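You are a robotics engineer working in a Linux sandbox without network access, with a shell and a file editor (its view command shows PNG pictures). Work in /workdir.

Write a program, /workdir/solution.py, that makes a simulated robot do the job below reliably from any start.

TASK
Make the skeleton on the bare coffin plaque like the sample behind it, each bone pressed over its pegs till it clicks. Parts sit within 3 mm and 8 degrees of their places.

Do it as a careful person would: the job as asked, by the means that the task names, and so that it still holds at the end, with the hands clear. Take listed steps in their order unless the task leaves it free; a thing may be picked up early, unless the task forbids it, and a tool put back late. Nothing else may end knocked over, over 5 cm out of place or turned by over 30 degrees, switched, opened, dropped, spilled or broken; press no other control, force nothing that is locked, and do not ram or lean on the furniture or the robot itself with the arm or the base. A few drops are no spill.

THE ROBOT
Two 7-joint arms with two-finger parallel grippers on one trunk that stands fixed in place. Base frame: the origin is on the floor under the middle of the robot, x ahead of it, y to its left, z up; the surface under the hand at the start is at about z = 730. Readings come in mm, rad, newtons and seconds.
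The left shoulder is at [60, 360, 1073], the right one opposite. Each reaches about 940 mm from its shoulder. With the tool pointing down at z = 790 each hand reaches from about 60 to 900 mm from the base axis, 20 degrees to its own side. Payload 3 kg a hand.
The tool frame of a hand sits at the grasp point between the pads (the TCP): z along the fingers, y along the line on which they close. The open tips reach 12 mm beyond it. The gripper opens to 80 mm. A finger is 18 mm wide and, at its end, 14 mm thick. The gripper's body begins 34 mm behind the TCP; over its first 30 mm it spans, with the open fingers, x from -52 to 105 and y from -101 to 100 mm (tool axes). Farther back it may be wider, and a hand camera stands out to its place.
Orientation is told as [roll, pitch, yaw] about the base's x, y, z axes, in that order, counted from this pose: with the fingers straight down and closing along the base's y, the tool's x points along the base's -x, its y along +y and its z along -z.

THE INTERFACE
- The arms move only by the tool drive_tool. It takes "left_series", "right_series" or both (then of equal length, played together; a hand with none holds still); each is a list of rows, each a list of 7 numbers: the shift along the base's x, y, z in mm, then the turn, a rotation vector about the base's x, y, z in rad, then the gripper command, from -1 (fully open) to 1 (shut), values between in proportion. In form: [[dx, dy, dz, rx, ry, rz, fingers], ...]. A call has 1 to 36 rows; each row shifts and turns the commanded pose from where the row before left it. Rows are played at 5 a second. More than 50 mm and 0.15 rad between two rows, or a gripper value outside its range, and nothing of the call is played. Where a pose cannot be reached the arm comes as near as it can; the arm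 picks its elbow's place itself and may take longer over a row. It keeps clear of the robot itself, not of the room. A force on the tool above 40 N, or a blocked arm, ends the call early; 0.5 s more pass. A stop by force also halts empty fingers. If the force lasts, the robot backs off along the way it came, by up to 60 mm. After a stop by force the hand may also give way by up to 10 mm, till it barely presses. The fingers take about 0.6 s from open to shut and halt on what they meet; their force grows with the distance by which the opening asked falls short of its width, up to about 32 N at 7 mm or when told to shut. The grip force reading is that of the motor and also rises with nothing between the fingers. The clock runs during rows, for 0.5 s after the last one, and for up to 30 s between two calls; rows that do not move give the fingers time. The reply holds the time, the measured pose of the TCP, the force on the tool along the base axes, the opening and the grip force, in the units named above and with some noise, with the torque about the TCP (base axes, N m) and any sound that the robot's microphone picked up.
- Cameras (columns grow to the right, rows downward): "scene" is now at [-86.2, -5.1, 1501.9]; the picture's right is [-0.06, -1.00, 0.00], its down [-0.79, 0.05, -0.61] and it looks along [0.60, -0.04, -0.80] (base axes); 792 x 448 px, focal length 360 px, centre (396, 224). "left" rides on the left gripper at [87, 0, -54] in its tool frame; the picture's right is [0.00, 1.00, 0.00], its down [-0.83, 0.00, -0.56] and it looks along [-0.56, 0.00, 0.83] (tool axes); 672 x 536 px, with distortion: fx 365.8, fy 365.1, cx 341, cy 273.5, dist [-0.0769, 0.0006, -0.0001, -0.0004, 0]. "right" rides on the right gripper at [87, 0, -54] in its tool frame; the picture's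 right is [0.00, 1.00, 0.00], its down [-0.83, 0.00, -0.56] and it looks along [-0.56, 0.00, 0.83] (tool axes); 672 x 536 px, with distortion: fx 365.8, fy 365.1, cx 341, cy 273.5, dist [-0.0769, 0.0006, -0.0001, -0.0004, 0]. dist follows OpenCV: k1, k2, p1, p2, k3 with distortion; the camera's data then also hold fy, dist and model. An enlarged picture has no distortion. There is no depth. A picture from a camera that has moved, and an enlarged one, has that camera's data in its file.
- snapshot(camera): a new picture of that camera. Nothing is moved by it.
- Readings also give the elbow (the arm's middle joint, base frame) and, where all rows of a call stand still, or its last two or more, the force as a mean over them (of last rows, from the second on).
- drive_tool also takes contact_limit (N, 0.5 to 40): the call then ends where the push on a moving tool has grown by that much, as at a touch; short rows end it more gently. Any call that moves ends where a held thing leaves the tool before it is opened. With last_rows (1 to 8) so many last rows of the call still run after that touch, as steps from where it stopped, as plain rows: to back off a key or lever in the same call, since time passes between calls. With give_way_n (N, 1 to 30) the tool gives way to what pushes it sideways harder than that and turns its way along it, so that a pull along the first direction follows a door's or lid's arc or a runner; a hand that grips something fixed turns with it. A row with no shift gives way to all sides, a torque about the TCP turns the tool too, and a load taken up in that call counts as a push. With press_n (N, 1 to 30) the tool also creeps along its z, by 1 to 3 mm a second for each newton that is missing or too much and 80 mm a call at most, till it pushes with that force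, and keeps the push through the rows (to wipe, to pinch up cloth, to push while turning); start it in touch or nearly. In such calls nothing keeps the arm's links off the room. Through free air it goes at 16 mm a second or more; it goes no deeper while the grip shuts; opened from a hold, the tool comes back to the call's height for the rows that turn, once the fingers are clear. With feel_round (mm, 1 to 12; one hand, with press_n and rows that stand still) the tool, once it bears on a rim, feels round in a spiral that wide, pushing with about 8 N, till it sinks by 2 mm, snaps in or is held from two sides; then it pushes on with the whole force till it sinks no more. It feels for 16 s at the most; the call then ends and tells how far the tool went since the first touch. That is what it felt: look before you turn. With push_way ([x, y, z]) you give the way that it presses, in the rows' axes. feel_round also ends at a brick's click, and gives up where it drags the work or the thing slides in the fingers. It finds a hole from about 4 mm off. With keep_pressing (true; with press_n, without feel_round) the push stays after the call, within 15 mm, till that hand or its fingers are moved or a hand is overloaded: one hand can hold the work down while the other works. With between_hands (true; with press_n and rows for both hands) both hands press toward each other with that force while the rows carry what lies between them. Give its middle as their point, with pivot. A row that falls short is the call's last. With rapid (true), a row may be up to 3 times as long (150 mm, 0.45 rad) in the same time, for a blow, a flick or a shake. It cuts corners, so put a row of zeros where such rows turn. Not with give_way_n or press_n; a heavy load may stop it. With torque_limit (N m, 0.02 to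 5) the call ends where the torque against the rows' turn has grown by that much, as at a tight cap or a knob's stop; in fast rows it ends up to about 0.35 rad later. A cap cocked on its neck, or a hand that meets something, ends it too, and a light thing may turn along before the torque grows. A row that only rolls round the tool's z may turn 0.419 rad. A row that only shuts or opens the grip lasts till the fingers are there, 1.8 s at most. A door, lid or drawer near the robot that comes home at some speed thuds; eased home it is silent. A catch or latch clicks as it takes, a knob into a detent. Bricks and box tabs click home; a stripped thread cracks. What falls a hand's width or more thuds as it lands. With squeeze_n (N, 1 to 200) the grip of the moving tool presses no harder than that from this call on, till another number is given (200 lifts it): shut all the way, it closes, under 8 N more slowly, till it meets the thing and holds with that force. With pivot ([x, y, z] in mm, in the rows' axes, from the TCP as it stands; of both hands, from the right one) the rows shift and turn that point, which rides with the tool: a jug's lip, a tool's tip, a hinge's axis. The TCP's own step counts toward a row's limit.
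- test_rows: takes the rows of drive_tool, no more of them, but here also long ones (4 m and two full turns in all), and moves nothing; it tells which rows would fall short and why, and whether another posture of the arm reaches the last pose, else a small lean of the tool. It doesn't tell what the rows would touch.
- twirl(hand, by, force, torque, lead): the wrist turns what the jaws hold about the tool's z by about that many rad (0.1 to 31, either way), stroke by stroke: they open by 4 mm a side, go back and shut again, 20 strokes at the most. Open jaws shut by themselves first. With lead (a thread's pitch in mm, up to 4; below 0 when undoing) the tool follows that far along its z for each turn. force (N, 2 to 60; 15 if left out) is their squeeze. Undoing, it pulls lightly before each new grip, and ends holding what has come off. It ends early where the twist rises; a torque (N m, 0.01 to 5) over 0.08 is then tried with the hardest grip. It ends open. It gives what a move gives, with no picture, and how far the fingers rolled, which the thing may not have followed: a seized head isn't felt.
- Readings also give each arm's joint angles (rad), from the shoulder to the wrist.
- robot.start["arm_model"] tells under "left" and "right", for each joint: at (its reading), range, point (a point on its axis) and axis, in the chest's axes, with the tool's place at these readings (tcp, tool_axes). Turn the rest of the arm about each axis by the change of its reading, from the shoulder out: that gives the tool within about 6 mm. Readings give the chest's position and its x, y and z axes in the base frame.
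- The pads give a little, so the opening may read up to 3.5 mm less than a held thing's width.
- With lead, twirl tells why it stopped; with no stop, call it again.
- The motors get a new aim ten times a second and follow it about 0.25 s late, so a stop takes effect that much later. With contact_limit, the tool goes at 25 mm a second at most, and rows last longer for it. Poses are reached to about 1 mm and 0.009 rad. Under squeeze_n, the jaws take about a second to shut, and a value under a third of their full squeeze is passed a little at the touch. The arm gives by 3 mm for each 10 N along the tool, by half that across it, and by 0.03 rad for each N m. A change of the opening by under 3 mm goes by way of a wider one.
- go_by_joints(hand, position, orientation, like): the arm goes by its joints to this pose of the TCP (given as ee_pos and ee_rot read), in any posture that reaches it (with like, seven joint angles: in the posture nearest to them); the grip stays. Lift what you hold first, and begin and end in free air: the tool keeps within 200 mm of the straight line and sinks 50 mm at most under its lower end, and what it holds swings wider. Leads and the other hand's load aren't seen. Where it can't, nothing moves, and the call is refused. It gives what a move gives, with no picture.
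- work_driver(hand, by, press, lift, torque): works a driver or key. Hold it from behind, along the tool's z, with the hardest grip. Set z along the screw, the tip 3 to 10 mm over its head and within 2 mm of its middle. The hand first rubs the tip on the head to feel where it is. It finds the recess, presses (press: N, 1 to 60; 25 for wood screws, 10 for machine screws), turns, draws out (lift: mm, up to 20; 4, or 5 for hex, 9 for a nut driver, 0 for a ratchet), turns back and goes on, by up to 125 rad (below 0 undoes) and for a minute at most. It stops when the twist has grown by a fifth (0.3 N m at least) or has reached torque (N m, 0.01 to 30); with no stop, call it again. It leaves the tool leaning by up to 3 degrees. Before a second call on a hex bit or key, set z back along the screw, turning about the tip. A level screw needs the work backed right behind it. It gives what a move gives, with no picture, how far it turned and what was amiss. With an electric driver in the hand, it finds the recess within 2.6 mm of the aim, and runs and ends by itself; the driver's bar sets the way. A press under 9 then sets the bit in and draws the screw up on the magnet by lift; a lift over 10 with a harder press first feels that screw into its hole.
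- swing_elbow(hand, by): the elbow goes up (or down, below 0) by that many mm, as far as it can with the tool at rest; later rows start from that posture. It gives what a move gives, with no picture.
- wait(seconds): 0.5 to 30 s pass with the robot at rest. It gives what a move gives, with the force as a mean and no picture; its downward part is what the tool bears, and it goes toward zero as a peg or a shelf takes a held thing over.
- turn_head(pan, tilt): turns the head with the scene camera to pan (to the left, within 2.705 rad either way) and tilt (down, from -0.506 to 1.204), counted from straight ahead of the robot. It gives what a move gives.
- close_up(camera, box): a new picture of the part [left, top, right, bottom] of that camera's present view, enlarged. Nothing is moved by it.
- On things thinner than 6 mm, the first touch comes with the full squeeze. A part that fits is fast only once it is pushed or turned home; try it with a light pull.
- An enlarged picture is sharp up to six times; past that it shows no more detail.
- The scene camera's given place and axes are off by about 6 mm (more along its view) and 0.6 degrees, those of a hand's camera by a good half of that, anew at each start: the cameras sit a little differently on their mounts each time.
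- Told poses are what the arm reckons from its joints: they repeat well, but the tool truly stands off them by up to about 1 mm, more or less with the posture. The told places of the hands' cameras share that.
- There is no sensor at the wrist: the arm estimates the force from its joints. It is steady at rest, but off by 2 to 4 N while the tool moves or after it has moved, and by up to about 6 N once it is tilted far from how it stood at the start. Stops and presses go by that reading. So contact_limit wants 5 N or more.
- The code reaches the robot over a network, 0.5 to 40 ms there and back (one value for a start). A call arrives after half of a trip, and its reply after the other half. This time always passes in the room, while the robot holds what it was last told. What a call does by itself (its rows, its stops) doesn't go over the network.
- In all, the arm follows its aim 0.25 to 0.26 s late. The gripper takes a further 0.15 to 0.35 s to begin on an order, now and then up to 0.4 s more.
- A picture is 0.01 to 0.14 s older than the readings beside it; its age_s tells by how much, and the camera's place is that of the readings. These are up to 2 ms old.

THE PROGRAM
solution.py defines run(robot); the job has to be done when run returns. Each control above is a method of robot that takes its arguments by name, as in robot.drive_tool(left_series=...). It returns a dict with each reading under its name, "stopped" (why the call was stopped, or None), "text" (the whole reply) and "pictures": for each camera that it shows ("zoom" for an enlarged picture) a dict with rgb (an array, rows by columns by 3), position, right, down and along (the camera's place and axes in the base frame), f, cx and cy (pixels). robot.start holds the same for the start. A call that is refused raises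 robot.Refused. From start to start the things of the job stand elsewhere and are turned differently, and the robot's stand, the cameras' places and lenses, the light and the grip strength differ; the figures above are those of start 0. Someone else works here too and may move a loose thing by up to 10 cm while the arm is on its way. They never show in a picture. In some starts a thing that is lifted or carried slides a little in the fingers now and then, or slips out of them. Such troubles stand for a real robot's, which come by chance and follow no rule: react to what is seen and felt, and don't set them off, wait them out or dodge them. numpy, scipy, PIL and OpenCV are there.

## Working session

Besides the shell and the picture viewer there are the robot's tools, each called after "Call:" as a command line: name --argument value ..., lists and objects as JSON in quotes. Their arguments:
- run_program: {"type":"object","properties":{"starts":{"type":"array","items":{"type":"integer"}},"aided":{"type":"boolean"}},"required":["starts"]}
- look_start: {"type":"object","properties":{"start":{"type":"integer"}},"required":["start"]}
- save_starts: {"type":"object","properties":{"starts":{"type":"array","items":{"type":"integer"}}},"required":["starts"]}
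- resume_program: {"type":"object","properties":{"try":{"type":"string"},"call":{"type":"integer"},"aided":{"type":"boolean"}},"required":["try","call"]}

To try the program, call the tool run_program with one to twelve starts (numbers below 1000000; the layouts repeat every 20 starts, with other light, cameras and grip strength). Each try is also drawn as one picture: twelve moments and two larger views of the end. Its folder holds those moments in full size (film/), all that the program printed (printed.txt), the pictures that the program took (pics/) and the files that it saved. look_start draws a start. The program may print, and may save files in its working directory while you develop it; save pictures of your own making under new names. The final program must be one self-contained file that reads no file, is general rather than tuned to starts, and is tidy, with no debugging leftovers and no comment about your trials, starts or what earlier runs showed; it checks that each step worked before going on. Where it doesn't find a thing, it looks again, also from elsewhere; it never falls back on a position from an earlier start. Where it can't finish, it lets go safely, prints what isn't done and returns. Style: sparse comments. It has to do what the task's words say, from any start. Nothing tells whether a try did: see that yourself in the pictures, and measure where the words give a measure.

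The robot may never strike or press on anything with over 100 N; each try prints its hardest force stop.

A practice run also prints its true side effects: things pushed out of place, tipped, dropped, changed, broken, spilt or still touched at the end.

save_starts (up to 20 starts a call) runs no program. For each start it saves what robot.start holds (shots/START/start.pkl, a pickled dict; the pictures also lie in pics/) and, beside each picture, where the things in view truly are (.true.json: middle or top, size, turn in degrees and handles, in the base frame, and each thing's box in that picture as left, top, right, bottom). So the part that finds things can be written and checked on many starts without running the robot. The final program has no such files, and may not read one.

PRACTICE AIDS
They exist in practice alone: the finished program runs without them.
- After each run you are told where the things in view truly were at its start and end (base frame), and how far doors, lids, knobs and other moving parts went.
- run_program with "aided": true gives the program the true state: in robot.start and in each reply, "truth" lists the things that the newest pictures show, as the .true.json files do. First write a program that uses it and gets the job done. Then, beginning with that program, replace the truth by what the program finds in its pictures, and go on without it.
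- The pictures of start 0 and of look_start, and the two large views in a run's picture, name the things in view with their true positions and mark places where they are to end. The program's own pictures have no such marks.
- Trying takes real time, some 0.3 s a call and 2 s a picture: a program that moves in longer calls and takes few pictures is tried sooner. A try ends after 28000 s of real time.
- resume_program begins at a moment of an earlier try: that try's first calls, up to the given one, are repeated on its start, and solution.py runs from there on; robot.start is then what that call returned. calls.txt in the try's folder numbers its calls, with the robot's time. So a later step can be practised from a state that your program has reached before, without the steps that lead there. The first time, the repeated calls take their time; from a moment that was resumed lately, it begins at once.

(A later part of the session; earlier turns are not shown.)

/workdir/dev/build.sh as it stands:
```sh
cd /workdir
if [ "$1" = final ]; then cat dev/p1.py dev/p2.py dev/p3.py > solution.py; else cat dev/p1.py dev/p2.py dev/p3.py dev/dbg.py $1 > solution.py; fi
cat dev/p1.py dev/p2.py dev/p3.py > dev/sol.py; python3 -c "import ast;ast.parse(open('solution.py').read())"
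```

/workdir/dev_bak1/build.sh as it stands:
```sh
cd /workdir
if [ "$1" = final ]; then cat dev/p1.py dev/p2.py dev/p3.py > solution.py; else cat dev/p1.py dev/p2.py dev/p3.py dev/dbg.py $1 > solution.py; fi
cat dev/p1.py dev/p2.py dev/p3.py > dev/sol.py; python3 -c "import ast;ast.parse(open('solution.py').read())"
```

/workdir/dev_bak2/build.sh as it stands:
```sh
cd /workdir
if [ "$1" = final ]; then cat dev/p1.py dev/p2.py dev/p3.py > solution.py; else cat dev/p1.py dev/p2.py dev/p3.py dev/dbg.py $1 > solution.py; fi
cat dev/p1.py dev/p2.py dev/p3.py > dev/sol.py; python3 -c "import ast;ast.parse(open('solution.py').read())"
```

Call:
run_program --starts '[2,6,15,18]' --aided true

```text
start 2: the program ran to its end; ended at 782 s after 561 calls; force stops 0; side effects: none; picture: runs/024_start2/film.png
truly, at the start (base frame, mm): coffin plaque middle [625.0, -65.0, 747.0], turned -90.0 degrees; skull middle [483.0, -376.0, 744.0], turned -152.0 degrees; rib cage middle [510.0, 252.0, 744.0], turned 97.0 degrees; hip bone middle [655.0, -400.0, 744.0], turned -80.0 degrees; upper arm bone middle [531.0, 90.0, 744.0], turned 122.0 degrees; upper arm bone middle [735.0, -230.0, 744.0], turned -120.0 degrees; forearm bone middle [661.0, 102.0, 744.0], turned -100.0 degrees; forearm bone middle [616.0, -318.0, 744.0], turned -70.0 degrees; thigh bone middle [625.0, 265.0, 744.0], turned -82.0 degrees; thigh bone middle [550.0, -225.0, 744.0], turned -102.0 degrees; shin bone middle [625.0, 180.0, 744.0], turned -115.0 degrees; shin bone middle [641.0, -250.0, 744.0], turned -13.0 degrees; foot bone middle [537.0, 179.0, 744.0], turned -60.0 degrees; foot bone middle [532.0, -314.0, 744.0], turned -105.0 degrees; ball of twine middle [583.0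, 394.0, 766.0], turned -77.0 degrees; winding peg middle [715.0, 428.0, 761.0], turned -90.0 degrees
truly, at the end (base frame, mm): coffin plaque middle [598.0, -11.0, 747.0], turned -91.0 degrees; skull middle [725.0, -13.0, 753.0], turned -90.0 degrees; rib cage middle [670.0, -12.0, 753.0], turned -91.0 degrees; hip bone middle [626.0, -12.0, 753.0], turned -90.0 degrees; upper arm bone middle [671.0, 44.0, 753.0], turned -91.0 degrees; upper arm bone middle [670.0, -68.0, 753.0], turned -91.0 degrees; forearm bone middle [614.0, 45.0, 753.0], turned -90.0 degrees; forearm bone middle [613.0, -67.0, 753.0], turned -91.0 degrees; thigh bone middle [576.0, 8.0, 753.0], turned -90.0 degrees; thigh bone middle [575.0, -30.0, 753.0], turned -91.0 degrees; shin bone middle [515.0, 9.0, 753.0], turned -91.0 degrees; shin bone middle [514.0, -29.0, 753.0], turned -91.0 degrees; foot bone middle [470.0, 9.0, 753.0], turned -90.0 degrees; foot bone middle [470.0, -29.0, 753.0], turned -91.0 degrees; ball of twine middle [583.0, 394.0, 766.0], turned -77.0 degrees; winding peg middle [715.0, 472.0, 761.0], turned -90.0 degrees
All bones clicked home and were seen in place.

start 6: the program ran to its end; ended at 609 s after 509 calls; force stops 0; side effects: none; picture: runs/024_start6/film.png
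truly, at the start (base frame, mm): coffin plaque middle [525.0, -15.0, 747.0], turned -90.0 degrees; skull middle [644.0, -342.0, 744.0], turned -44.0 degrees; rib cage middle [358.0, 285.0, 744.0], turned 87.0 degrees; hip bone middle [555.0, -350.0, 744.0], turned -80.0 degrees; upper arm bone middle [450.0, 145.0, 744.0], turned -75.0 degrees; upper arm bone middle [614.0, -175.0, 744.0], turned 117.0 degrees; forearm bone middle [561.0, 152.0, 744.0], turned -100.0 degrees; forearm bone middle [495.0, -256.0, 744.0], turned 142.0 degrees; thigh bone middle [509.0, 308.0, 744.0], turned -137.0 degrees; thigh bone middle [450.0, -175.0, 744.0], turned -102.0 degrees; shin bone middle [525.0, 230.0, 744.0], turned -115.0 degrees; shin bone middle [545.0, -180.0, 744.0], turned -84.0 degrees; foot bone middle [437.0, 228.0, 744.0], turned -60.0 degrees; foot bone middle [429.0, -250.0, 744.0], turned -171.0 degrees; ball of twine middle [490.0, 458.0, 766.0], turned -93.0 degrees; winding peg middle [615.0, 478.0, 761.0], turned -90.0 degrees
truly, at the end (base frame, mm): coffin plaque middle [526.0, -16.0, 747.0], turned -90.0 degrees; skull middle [653.0, -16.0, 753.0], turned -90.0 degrees; rib cage middle [598.0, -16.0, 753.0], turned -90.0 degrees; hip bone middle [554.0, -16.0, 753.0], turned -90.0 degrees; upper arm bone middle [599.0, 40.0, 753.0], turned -90.0 degrees; upper arm bone middle [599.0, -72.0, 753.0], turned 90.0 degrees; forearm bone middle [542.0, 40.0, 753.0], turned -90.0 degrees; forearm bone middle [542.0, -72.0, 753.0], turned -90.0 degrees; thigh bone middle [504.0, 3.0, 753.0], turned -90.0 degrees; thigh bone middle [504.0, -35.0, 753.0], turned -90.0 degrees; shin bone middle [443.0, 3.0, 753.0], turned -90.0 degrees; shin bone middle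 [443.0, -35.0, 753.0], turned -90.0 degrees; foot bone middle [399.0, 3.0, 753.0], turned -90.0 degrees; foot bone middle [399.0, -35.0, 753.0], turned -90.0 degrees; ball of twine middle [490.0, 458.0, 766.0], turned -93.0 degrees; winding peg middle [615.0, 478.0, 761.0], turned -90.0 degrees
All bones clicked home and were seen in place.

start 15: the program ran to its end; ended at 1991 s after 1452 calls; force stops 0; side effects: none; picture: runs/024_start15/film.png
truly, at the start (base frame, mm): coffin plaque middle [715.0, 26.0, 747.0], turned -90.0 degrees; skull middle [855.0, -232.0, 744.0], turned -134.0 degrees; rib cage middle [891.0, 262.0, 744.0], turned 103.0 degrees; hip bone middle [735.0, -290.0, 744.0], turned -13.0 degrees; upper arm bone middle [640.0, 186.0, 744.0], turned -75.0 degrees; upper arm bone middle [824.0, -140.0, 744.0], turned -120.0 degrees; forearm bone middle [728.0, 205.0, 744.0], turned 107.0 degrees; forearm bone middle [705.0, -227.0, 744.0], turned -70.0 degrees; thigh bone middle [716.0, 356.0, 744.0], turned -82.0 degrees; thigh bone middle [639.0, -134.0, 744.0], turned -102.0 degrees; shin bone middle [715.0, 271.0, 744.0], turned -115.0 degrees; shin bone middle [743.0, -121.0, 744.0], turned -159.0 degrees; foot bone middle [627.0, 269.0, 744.0], turned -60.0 degrees; foot bone middle [637.0, -214.0, 744.0], turned -48.0 degrees; ball of twine middle [735.0, 497.0, 766.0], turned -84.0 degrees; winding peg middle [815.0, 528.0, 761.0], turned -90.0 degrees
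truly, at the end (base frame, mm): coffin plaque middle [713.0, 25.0, 747.0], turned -90.0 degrees; skull middle [840.0, 25.0, 753.0], turned -90.0 degrees; rib cage middle [921.0, 194.0, 744.0], turned 116.0 degrees; hip bone middle [741.0, 25.0, 753.0], turned -91.0 degrees; upper arm bone middle [787.0, 81.0, 753.0], turned 87.0 degrees; upper arm bone middle [786.0, -31.0, 753.0], turned -91.0 degrees; forearm bone middle [729.0, 81.0, 753.0], turned -90.0 degrees; forearm bone middle [728.0, -30.0, 753.0], turned -91.0 degrees; thigh bone middle [691.0, 45.0, 753.0], turned 90.0 degrees; thigh bone middle [691.0, 7.0, 753.0], turned 89.0 degrees; shin bone middle [630.0, 45.0, 753.0], turned -90.0 degrees; shin bone middle [630.0, 7.0, 753.0], turned -90.0 degrees; foot bone middle [586.0, 45.0, 753.0], turned -91.0 degrees; foot bone middle [586.0, 7.0, 753.0], turned -90.0 degrees; ball of twine middle [735.0, 497.0, 766.0], turned -84.0 degrees
Not done, missing from the plaque: rib cage

start 18: the program ran to its end; ended at 520 s after 454 calls; force stops 0; side effects: none; picture: runs/024_start18/film.png
truly, at the start (base frame, mm): coffin plaque middle [575.0, 35.0, 747.0], turned -90.0 degrees; skull middle [555.0, -390.0, 735.0], turned 154.0 degrees; rib cage middle [771.0, 226.0, 744.0], turned -142.0 degrees; hip bone middle [605.0, -300.0, 744.0], turned -80.0 degrees; upper arm bone middle [500.0, 195.0, 744.0], turned -75.0 degrees; upper arm bone middle [661.0, -119.0, 744.0], turned 129.0 degrees; forearm bone middle [611.0, 202.0, 744.0], turned -100.0 degrees; forearm bone middle [566.0, -218.0, 744.0], turned -70.0 degrees; thigh bone middle [590.0, 357.0, 744.0], turned 147.0 degrees; thigh bone middle [500.0, -125.0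, 744.0], turned -102.0 degrees; shin bone middle [580.0, 266.0, 744.0], turned -30.0 degrees; shin bone middle [595.0, -130.0, 744.0], turned -84.0 degrees; foot bone middle [463.0, 287.0, 744.0], turned 97.0 degrees; foot bone middle [482.0, -214.0, 744.0], turned -105.0 degrees; skeleton kit board middle [670.0, 35.0, 734.0], turned -90.0 degrees; winding peg middle [665.0, 528.0, 761.0], turned -90.0 degrees
truly, at the end (base frame, mm): coffin plaque middle [578.0, 36.0, 747.0], turned -90.0 degrees; skull middle [705.0, 35.0, 753.0], turned -90.0 degrees; rib cage middle [650.0, 35.0, 753.0], turned -90.0 degrees; hip bone middle [606.0, 35.0, 753.0], turned -90.0 degrees; upper arm bone middle [651.0, 91.0, 753.0], turned -90.0 degrees; upper arm bone middle [651.0, -21.0, 753.0], turned 90.0 degrees; forearm bone middle [593.0, 92.0, 753.0], turned -90.0 degrees; forearm bone middle [593.0, -20.0, 753.0], turned -90.0 degrees; thigh bone middle [556.0, 55.0, 753.0], turned -90.0 degrees; thigh bone middle [556.0, 17.0, 753.0], turned -90.0 degrees; shin bone middle [495.0, 55.0, 753.0], turned -90.0 degrees; shin bone middle [495.0, 17.0, 753.0], turned 90.0 degrees; foot bone middle [450.0, 55.0, 753.0], turned -90.0 degrees; foot bone middle [450.0, 17.0, 753.0], turned -90.0 degrees; ball of twine middle [489.0, 505.0, 766.0], turned -71.0 degrees; winding peg middle [665.0, 528.0, 761.0], turned -90.0 degrees
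All bones clicked home and were seen in place.
```

```bash
cd /workdir; sh dev/build.sh final; python3 dev/brief.py 024 | cut -c1-140
```

```text
== 024_start15 Not done, missing from the plaque: rib cage
 95.3 PLAN rib cage [ 890. 263. 738. -167.] 9.6 ('left', (1, 0, 56, 0), 0, 30) [810. 300. -90.] call 66
 107.0 sight FALSE
 107.0 PLAN rib cage [ 903. 232. 739. -164.] 10.8 ('left', (1, 0, 56, 0), 0, 30) [810. 300. -90.] call 71
 109.3 sight FALSE
 109.3 PLAN rib cage [ 919. 194. 739. -154.] 157.2 ('left', (0, 0, 11, 90), 0, 38) [810. 180. -90.] call 74
 117.1 pick False gap 0.0 of 11.0
 117.1 PLAN rib cage [ 919. 194. 739. -154.] 1025.2 ('left', (0, 90, 54, 0), 1, 45) [600. 330. 180.] call 82
 138.2 EXAMINE rib cage [651.96 69.13 753.09] #27 False []
 155.1 EXAMINE rib cage [556.15 48.86 753.09] #31 False []
 176.9 EXAMINE rib cage [643.52 -31.84 753.09] #35 False []
 188.0 PLAN rib cage [ 919. 194. 739. -154.] 1025.4 ('left', (0, 90, 54, 0), 1, 45) [600. 330. 180.] call 82
 207.0 EXAMINE rib cage [652.23 68.73 753.09] #42 False []
 224.2 EXAMINE rib cage [556.15 49.44 753.09] #46 False []
 246.3 EXAMINE rib cage [643.64 -32.24 753.09] #50 False []
 257.8 PLAN rib cage [ 921. 195. 739. -155.] 1026.0 ('left', (0, 90, 54, 0), 1, 45) [600. 330. 180.] call 131
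 276.5 EXAMINE rib cage [652.17 70.39 753.09] #57 False []
 297.9 EXAMINE rib cage [644.33 -32.74 753.09] #61 False []
 319.5 EXAMINE rib cage [556.61 54.31 753.09] #65 False []
 340.0 EXAMINE rib cage [714.12 94.87 753.09] #70 False []
 371.6 EXAMINE rib cage [570.39 -30.02 753.09] #77 False []
 392.9 EXAMINE rib cage [733.65 -46.42 753.09] #82 False []
 437.0 EXAMINE rib cage [674.4 61.06 753.09] #91 False []
 454.0 EXAMINE rib cage [556.65 47.07 753.09] #95 False []
 480.1 EXAMINE rib cage [784.04 107.24 753.09] #102 False []
 497.3 EXAMINE rib cage [692.55 97.18 753.09] #106 False []
 522.0 EXAMINE rib cage [669.24 -38.22 753.09] #111 False []
 541.3 EXAMINE rib cage [783.3 -55.07 753.09] #116 False []
 567.0 FAKE bone skull [-2. -6.]
 567.0 PLAN skull [ 854. -240. 739. -44.] 6.0 ('right', (3, 0, 42, 0), 1, 37) seat call 405
 587.3 at [0.73 0.49 7.03] [-0.2 0.38 -0.25] F [-3.7 -0.9 5.8]
 599.6 FAKE bone hip bone [-6. -1.]
 642.1 FAKE bone thigh bone [-11. 23.]
 648.5 sight FALSE
 657.6 FAKE plaque [11. 4.]
 664.2 fit track_plaque plaque #136 0.35 419 [ 0.14 -1.44 -0.06 0.02 0.01 -0.03]
 664.2 track_plaque FALSE
 722.7 FAKE plaque [ 25. -36.]
 725.5 fit track_plaque plaque #148 0.08 392 [-0.06 -0.85 -0.27 -0.01 -0.04 -0.96]
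 725.5 track_plaque FALSE
 756.1 FAKE plaque [20. 46.]
... 62 more
1863.2 EXAMINE rib cage [678.98 62.5 753.09] #386 False []
1889.5 EXAMINE rib cage [780.35 106.73 753.09] #393 False []
1914.4 EXAMINE rib cage [671.33 -41.96 753.09] #398 False []
1934.0 EXAMINE rib cage [782.27 -55.91 753.09] #403 False []
1951.1 EXAMINE rib cage [690.48 -46.35 753.09] #407 False []
1991.4 END real 3609 s
== 024_start18 All bones clicked home and were seen in place.
 90.6 bones 14
 108.2 FAKE plaque [-3. 5.]
 110.5 fit track_plaque plaque #20 0.88 377 [ 2.74 -5.73 0.45 -0.08 0.1 -0.44]
 129.2 sight FALSE
 131.1 sight FALSE
 139.7 pick True gap 39.4 of 41.8
 139.7 FAKE plaque [-9. -8.]
 144.0 fit view_held skull #27 0.92 373 [ 2.57 0.71 0.2 -0.15 -0.18 -0.14]
 144.0 fit track_plaque plaque #27 0.31 309 [ 0.51 5.45 0.39 -0.05 -0.07 0.02]
 144.0 track_plaque FALSE
 163.2 FAKE bone hip bone [1. 6.]
 188.0 FAKE bone thigh bone [ 10. -49.]
 190.3 sight FALSE
 216.6 FAKE bone foot bone [-12. -2.]
 224.4 sight FALSE
 233.3 FAKE plaque [ -4. -25.]
 235.7 fit track_plaque plaque #46 0.20 270 [ 3.57 2.54 -0.01 -0. -0. 0.22]
 235.7 track_plaque FALSE
 252.6 FAKE bone shin bone [1. 6.]
 263.6 sight FALSE
 272.3 FAKE plaque [24. -8.]
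 278.1 fit track_plaque plaque #54 0.21 390 [ 0.12 3.39 0.01 0.01 0. -0.34]
 278.1 track_plaque FALSE
 293.6 FAKE bone upper arm bone [-10. -6.]
 300.3 sight FALSE
 308.9 FAKE plaque [-9. 23.]
 311.1 fit track_plaque plaque #62 0.06 592 [ 0.17 -3.02 0.14 -0.01 -0.03 1.12]
 311.1 track_plaque FALSE
 335.5 FAKE plaque [ 3. -5.]
 337.7 fit track_plaque plaque #69 0.81 482 [-2.34 5.28 0.37 0.07 -0.07 -0.05]
 379.0 FAKE bone foot bone [-46. 18.]
 380.7 sight FALSE
 380.7 PLAN left foot bone [ 414. 303. 739. -172.] 7.5 ('left', (10, 0, 14, 0), 1, 15) [ 450. -90. -150.] call 319
 383.4 sight FALSE
 383.4 PLAN left foot bone [ 461. 286. 739. -173.] 7.1 ('left', (10, 0, 14, 0), 1, 15) [ 450. -90. -150.] call 322
 390.9 fit view_held foot bone #80 0.86 160 [-3.83 0.82 0.06 0.06 0.21 2.5 ]
 414.6 FAKE plaque [1. 6.]
 419.6 fit track_plaque plaque #84 0.31 332 [-0.44 -3.84 -0.92 -0.03 -0.2 -0.03]
 419.6 track_plaque FALSE
 425.0 fit view_held foot bone #86 0.92 187 [-3.37 0.01 -0.49 0.02 -1.17 -0.74]
 458.0 FAKE bone upper arm bone [26. 43.]
 459.9 sight FALSE
 468.5 FAKE plaque [25. 46.]
 470.7 fit track_plaque plaque #97 0.08 632 [ 0.82 -0.38 0.01 0.01 0. -0.99]
 470.7 track_plaque FALSE
 507.1 FAKE plaque at inspect [-40. -30.]
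 509.1 fit track_plaque plaque #107 0.09 1230 [-2.5 -0.15 0.47 0.03 0.05 0.01]
 509.1 track_plaque FALSE
 520.0 END real 1159 s
== 024_start2 All bones clicked home and were seen in place.
 93.0 FAKE bone rib cage [ 30. -40.]
 93.0 PLAN rib cage [ 539. 210. 739. -173.] 10.8 ('left', (0, 90, 54, 0), 0, 15) [ 720. 150. -120.] call 66
 103.3 sight FALSE
 103.3 PLAN rib cage [ 510. 252. 739. -173.] 9.6 ('right', (1, 0, 56, 0), 0, 22) seat call 71
 151.4 pick True gap 39.2 of 41.8
 151.4 FAKE plaque [ 20. -93.]
 154.8 fit track_plaque plaque #26 0.07 286 [-0.12 0.16 -0.04 0.01 -0. 0.43]
 154.8 track_plaque FALSE
 175.5 FAKE bone hip bone [ 8. -49.]
 180.9 sight FALSE
 190.5 FAKE plaque [-93. 21.]
 194.3 fit track_plaque plaque #34 0.07 523 [-0.03 -0.32 -0.61 -0.01 0.04 -0.39]
 194.3 track_plaque FALSE
 242.3 FAKE plaque [11. 22.]
 245.3 fit track_plaque plaque #46 0.05 275 [ 0.88 -0.32 0.08 0. 0.01 -0.27]
 245.3 track_plaque FALSE
 273.8 FAKE plaque [12. -1.]
 281.4 at [0.38 0.26 8.44] [ 0.06 -0.55 -0.57] F [-3.8 -0.8 15.5]
 288.2 at [1.31 0.64 8.61] [-0.26 -0.4 -0.12] F [-9.1 -2. 16.6]
 311.8 at [0.51 0.28 8.54] [-0.01 -0.31 -0.15] F [-8.3 1.1 14.9]
 335.3 at [0.72 0.01 8.52] [-0.05 -0.24 -0.15] F [-4.8 -2.4 16. ]
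 359.1 at [1.58 1.02 8.61] [ 0.16 0.05 -0.23] F [-9.3 -1.7 16.4]
 399.8 at [1.04 0.72 8.31] [-0.05 -0.27 -0.18] F [-5.4 -1.5 11.8]
 406.6 at [0.98 0.47 8.74] [-0.14 -0.09 -0.2 ] F [-6.5 -1.4 12.5]
 430.2 at [0.58 0.51 8.69] [-0.29 -0.16 0.03] F [-8.1 -2. 16.5]
 453.8 at [ 0.01 -0.09 8.87] [-0.07 -0.12 -0.2 ] F [-6.9 -3.6 17. ]
 477.3 at [0.95 0.95 8.58] [ 0.02 -0.23 -0.2 ] F [-4.3 -2.1 15.6]
 513.2 fit track_plaque plaque #79 0.22 383 [ 0.82 2.54 -0.24 0.01 -0.04 -0.94]
 513.2 track_plaque FALSE
 561.6 FAKE plaque [-3. 5.]
 564.3 fit track_plaque plaque #91 0.94 409 [ 2.85 -5.72 0.57 -0.07 0.03 0.05]
 575.0 FAKE bone thigh bone [0. 6.]
 575.0 PLAN left thigh bone [ 625. 271. 739. -172.] 9.2 ('left', (0, 90, 64, 0), 0, 30) [660. 240. 180.] call 395
 656.2 FAKE plaque [ 5. -3.]
 658.5 fit track_plaque plaque #109 0.43 463 [ 0.98 3.18 1.36 0.03 0.24 -0.08]
 659.9 fit track_plaque plaque #110 0.42 451 [-0.07 0.1 1.4 -0.07 0.18 0.04]
 663.3 at [ 0.11 -1.21 8.33] [ 0.4 0.05 -0.02] F [-5.7 5.1 14. ]
 665.5 fit track_plaque plaque #111 0.43 474 [ 0.09 -0.06 1.32 -0.05 0.24 -0.02]
 667.0 fit track_plaque plaque #112 0.42 445 [ 0.12 -0.31 1.46 -0.05 0.12 -0.02]
 670.3 at [ 0.88 -0.31 8.73] [-0.04 -0.06 0.05] F [-6. 2. 14.7]
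... 5 more
 747.0 fit track_plaque plaque #123 0.11 580 [-2.22 0.2 0.1 -0. -0.02 -0.43]
 747.0 track_plaque FALSE
 762.8 FAKE plaque at inspect [4. 5.]
 771.6 fit track_plaque plaque #128 0.18 1207 [-2.2 0.82 -0.12 -0.04 -0.03 0.4 ]
 771.6 track_plaque FALSE
 781.8 END real 1922 s
== 024_start6 All bones clicked home and were seen in place.
 111.4 !! left stopped in row 24 (left hand): the held thing left the tool; the commanded pose is now the measured one [567.2 20.1 787.4] [0
 111.4 travel FAILED left [ 595.1 -14.62 787.78 34.33 0.28 -175.98] [ 567.2 20.1 787.4 30.06 6.41 -156.17]
 147.7 EXAMINE rib cage [524.21 75.59 752.71] #25 (([524., 73., 750.]), 'tilt 10', False_) [([524.0, 73.0, 750.0], 10)]
 147.7 PLAN rib cage [524. 72. 745. 55.] 2.6 ('left', (1, 0, 56, 0), 0, 30) tilt 10->7 [660. 119. 60.] call 82
 204.5 EXAMINE rib cage [660.35 121.48 752.71] #32 (([660., 119., 744.]), 'tilt 0', True) [([660.0, 119.0, 744.0], 0)]
 251.5 pick True gap 39.3 of 41.8
 274.8 FAKE plaque [25. 74.]
 278.3 fit track_plaque plaque #45 0.05 515 [-2.64 2.26 0.05 -0.01 -0.01 -0.09]
 278.3 track_plaque FALSE
 293.3 FAKE bone thigh bone [10. -6.]
 295.4 sight FALSE
 311.3 FAKE plaque [ 21. -14.]
 312.9 fit track_plaque plaque #53 0.03 410 [ 0.3 -0.16 -0.11 -0.01 0. -0.15]
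 312.9 track_plaque FALSE
 327.8 FAKE bone foot bone [46. 83.]
 336.5 sight FALSE
 378.5 FAKE plaque [ 14. -94.]
 380.1 fit track_plaque plaque #68 0.03 380 [-1.28 1.1 0.03 -0.01 0.03 -2.06]
 380.1 track_plaque FALSE
 392.0 at [-0.1 0.18 0.48] [ 0.03 -0.13 -0. ] F [-5.2 -0.3 12.8]
 396.6 FAKE bone upper arm bone [ 45. -21.]
 398.9 sight FALSE
 407.6 FAKE plaque [ 1. -6.]
 409.1 fit track_plaque plaque #76 0.93 593 [-0.95 5.58 0.47 0. 0.03 0.01]
 419.0 PLAN right forearm bone [ 487. -264. 739. -128.] 5.8 ('right', (0, 0, 12, 0), 1, 15) [ 510. -150. -120.] call 331
 453.0 FAKE plaque [ 25. -40.]
 458.4 fit track_plaque plaque #84 0.11 516 [-0.02 1.42 0.05 -0. 0.03 -1.21]
 458.4 track_plaque FALSE
 485.1 FAKE plaque [-39. 31.]
 488.0 fit track_plaque plaque #91 0.09 610 [ 1.77 -0.68 -0.17 0.02 -0.02 -1.15]
 488.0 track_plaque FALSE
 503.3 FAKE bone foot bone [-33. 38.]
 505.8 sight FALSE
 591.2 FAKE plaque at inspect [-24. 7.]
 599.4 fit track_plaque plaque #117 0.09 1190 [ 0.32 1.02 0.13 -0.01 -0. -0.42]
 599.4 track_plaque FALSE
 609.1 END real 1298 s
```

```bash
cd /workdir; ls; ls dev; wc -l dev/p1.py dev/p2.py dev/p3.py solution.py; cat dev/build.sh
```

```text
dev
dev_bak1
dev_bak2
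pics
runs
shots
solution.py
start0
ba.pkl
ba.py
base.py
bias.py
brief.py
build.sh
dbg.py
e1.py
e2.py
e3.py
e4.py
e5.py
ed.py
final_018.py
kit.py
mkres.py
off.py
p1.py
p2.py
p3.py
pres.py
pres2.py
rect.pkl
resid.py
shapes.py
show.py
sol.py
t1.py
t10.py
t2.py
t3.py
t4.py
t5.py
t6.py
t7.py
t8.py
t9.py
tex.py
x1.py
x2.py
x3.py
x4.py
x5.py
x6.py
   503 dev/p1.py
   233 dev/p2.py
   680 dev/p3.py
  1416 solution.py
  2832 total
cd /workdir
if [ "$1" = final ]; then cat dev/p1.py dev/p2.py dev/p3.py > solution.py; else cat dev/p1.py dev/p2.py dev/p3.py dev/dbg.py $1 > solution.py; fi
cat dev/p1.py dev/p2.py dev/p3.py > dev/sol.py; python3 -c "import ast;ast.parse(open('solution.py').read())"
```

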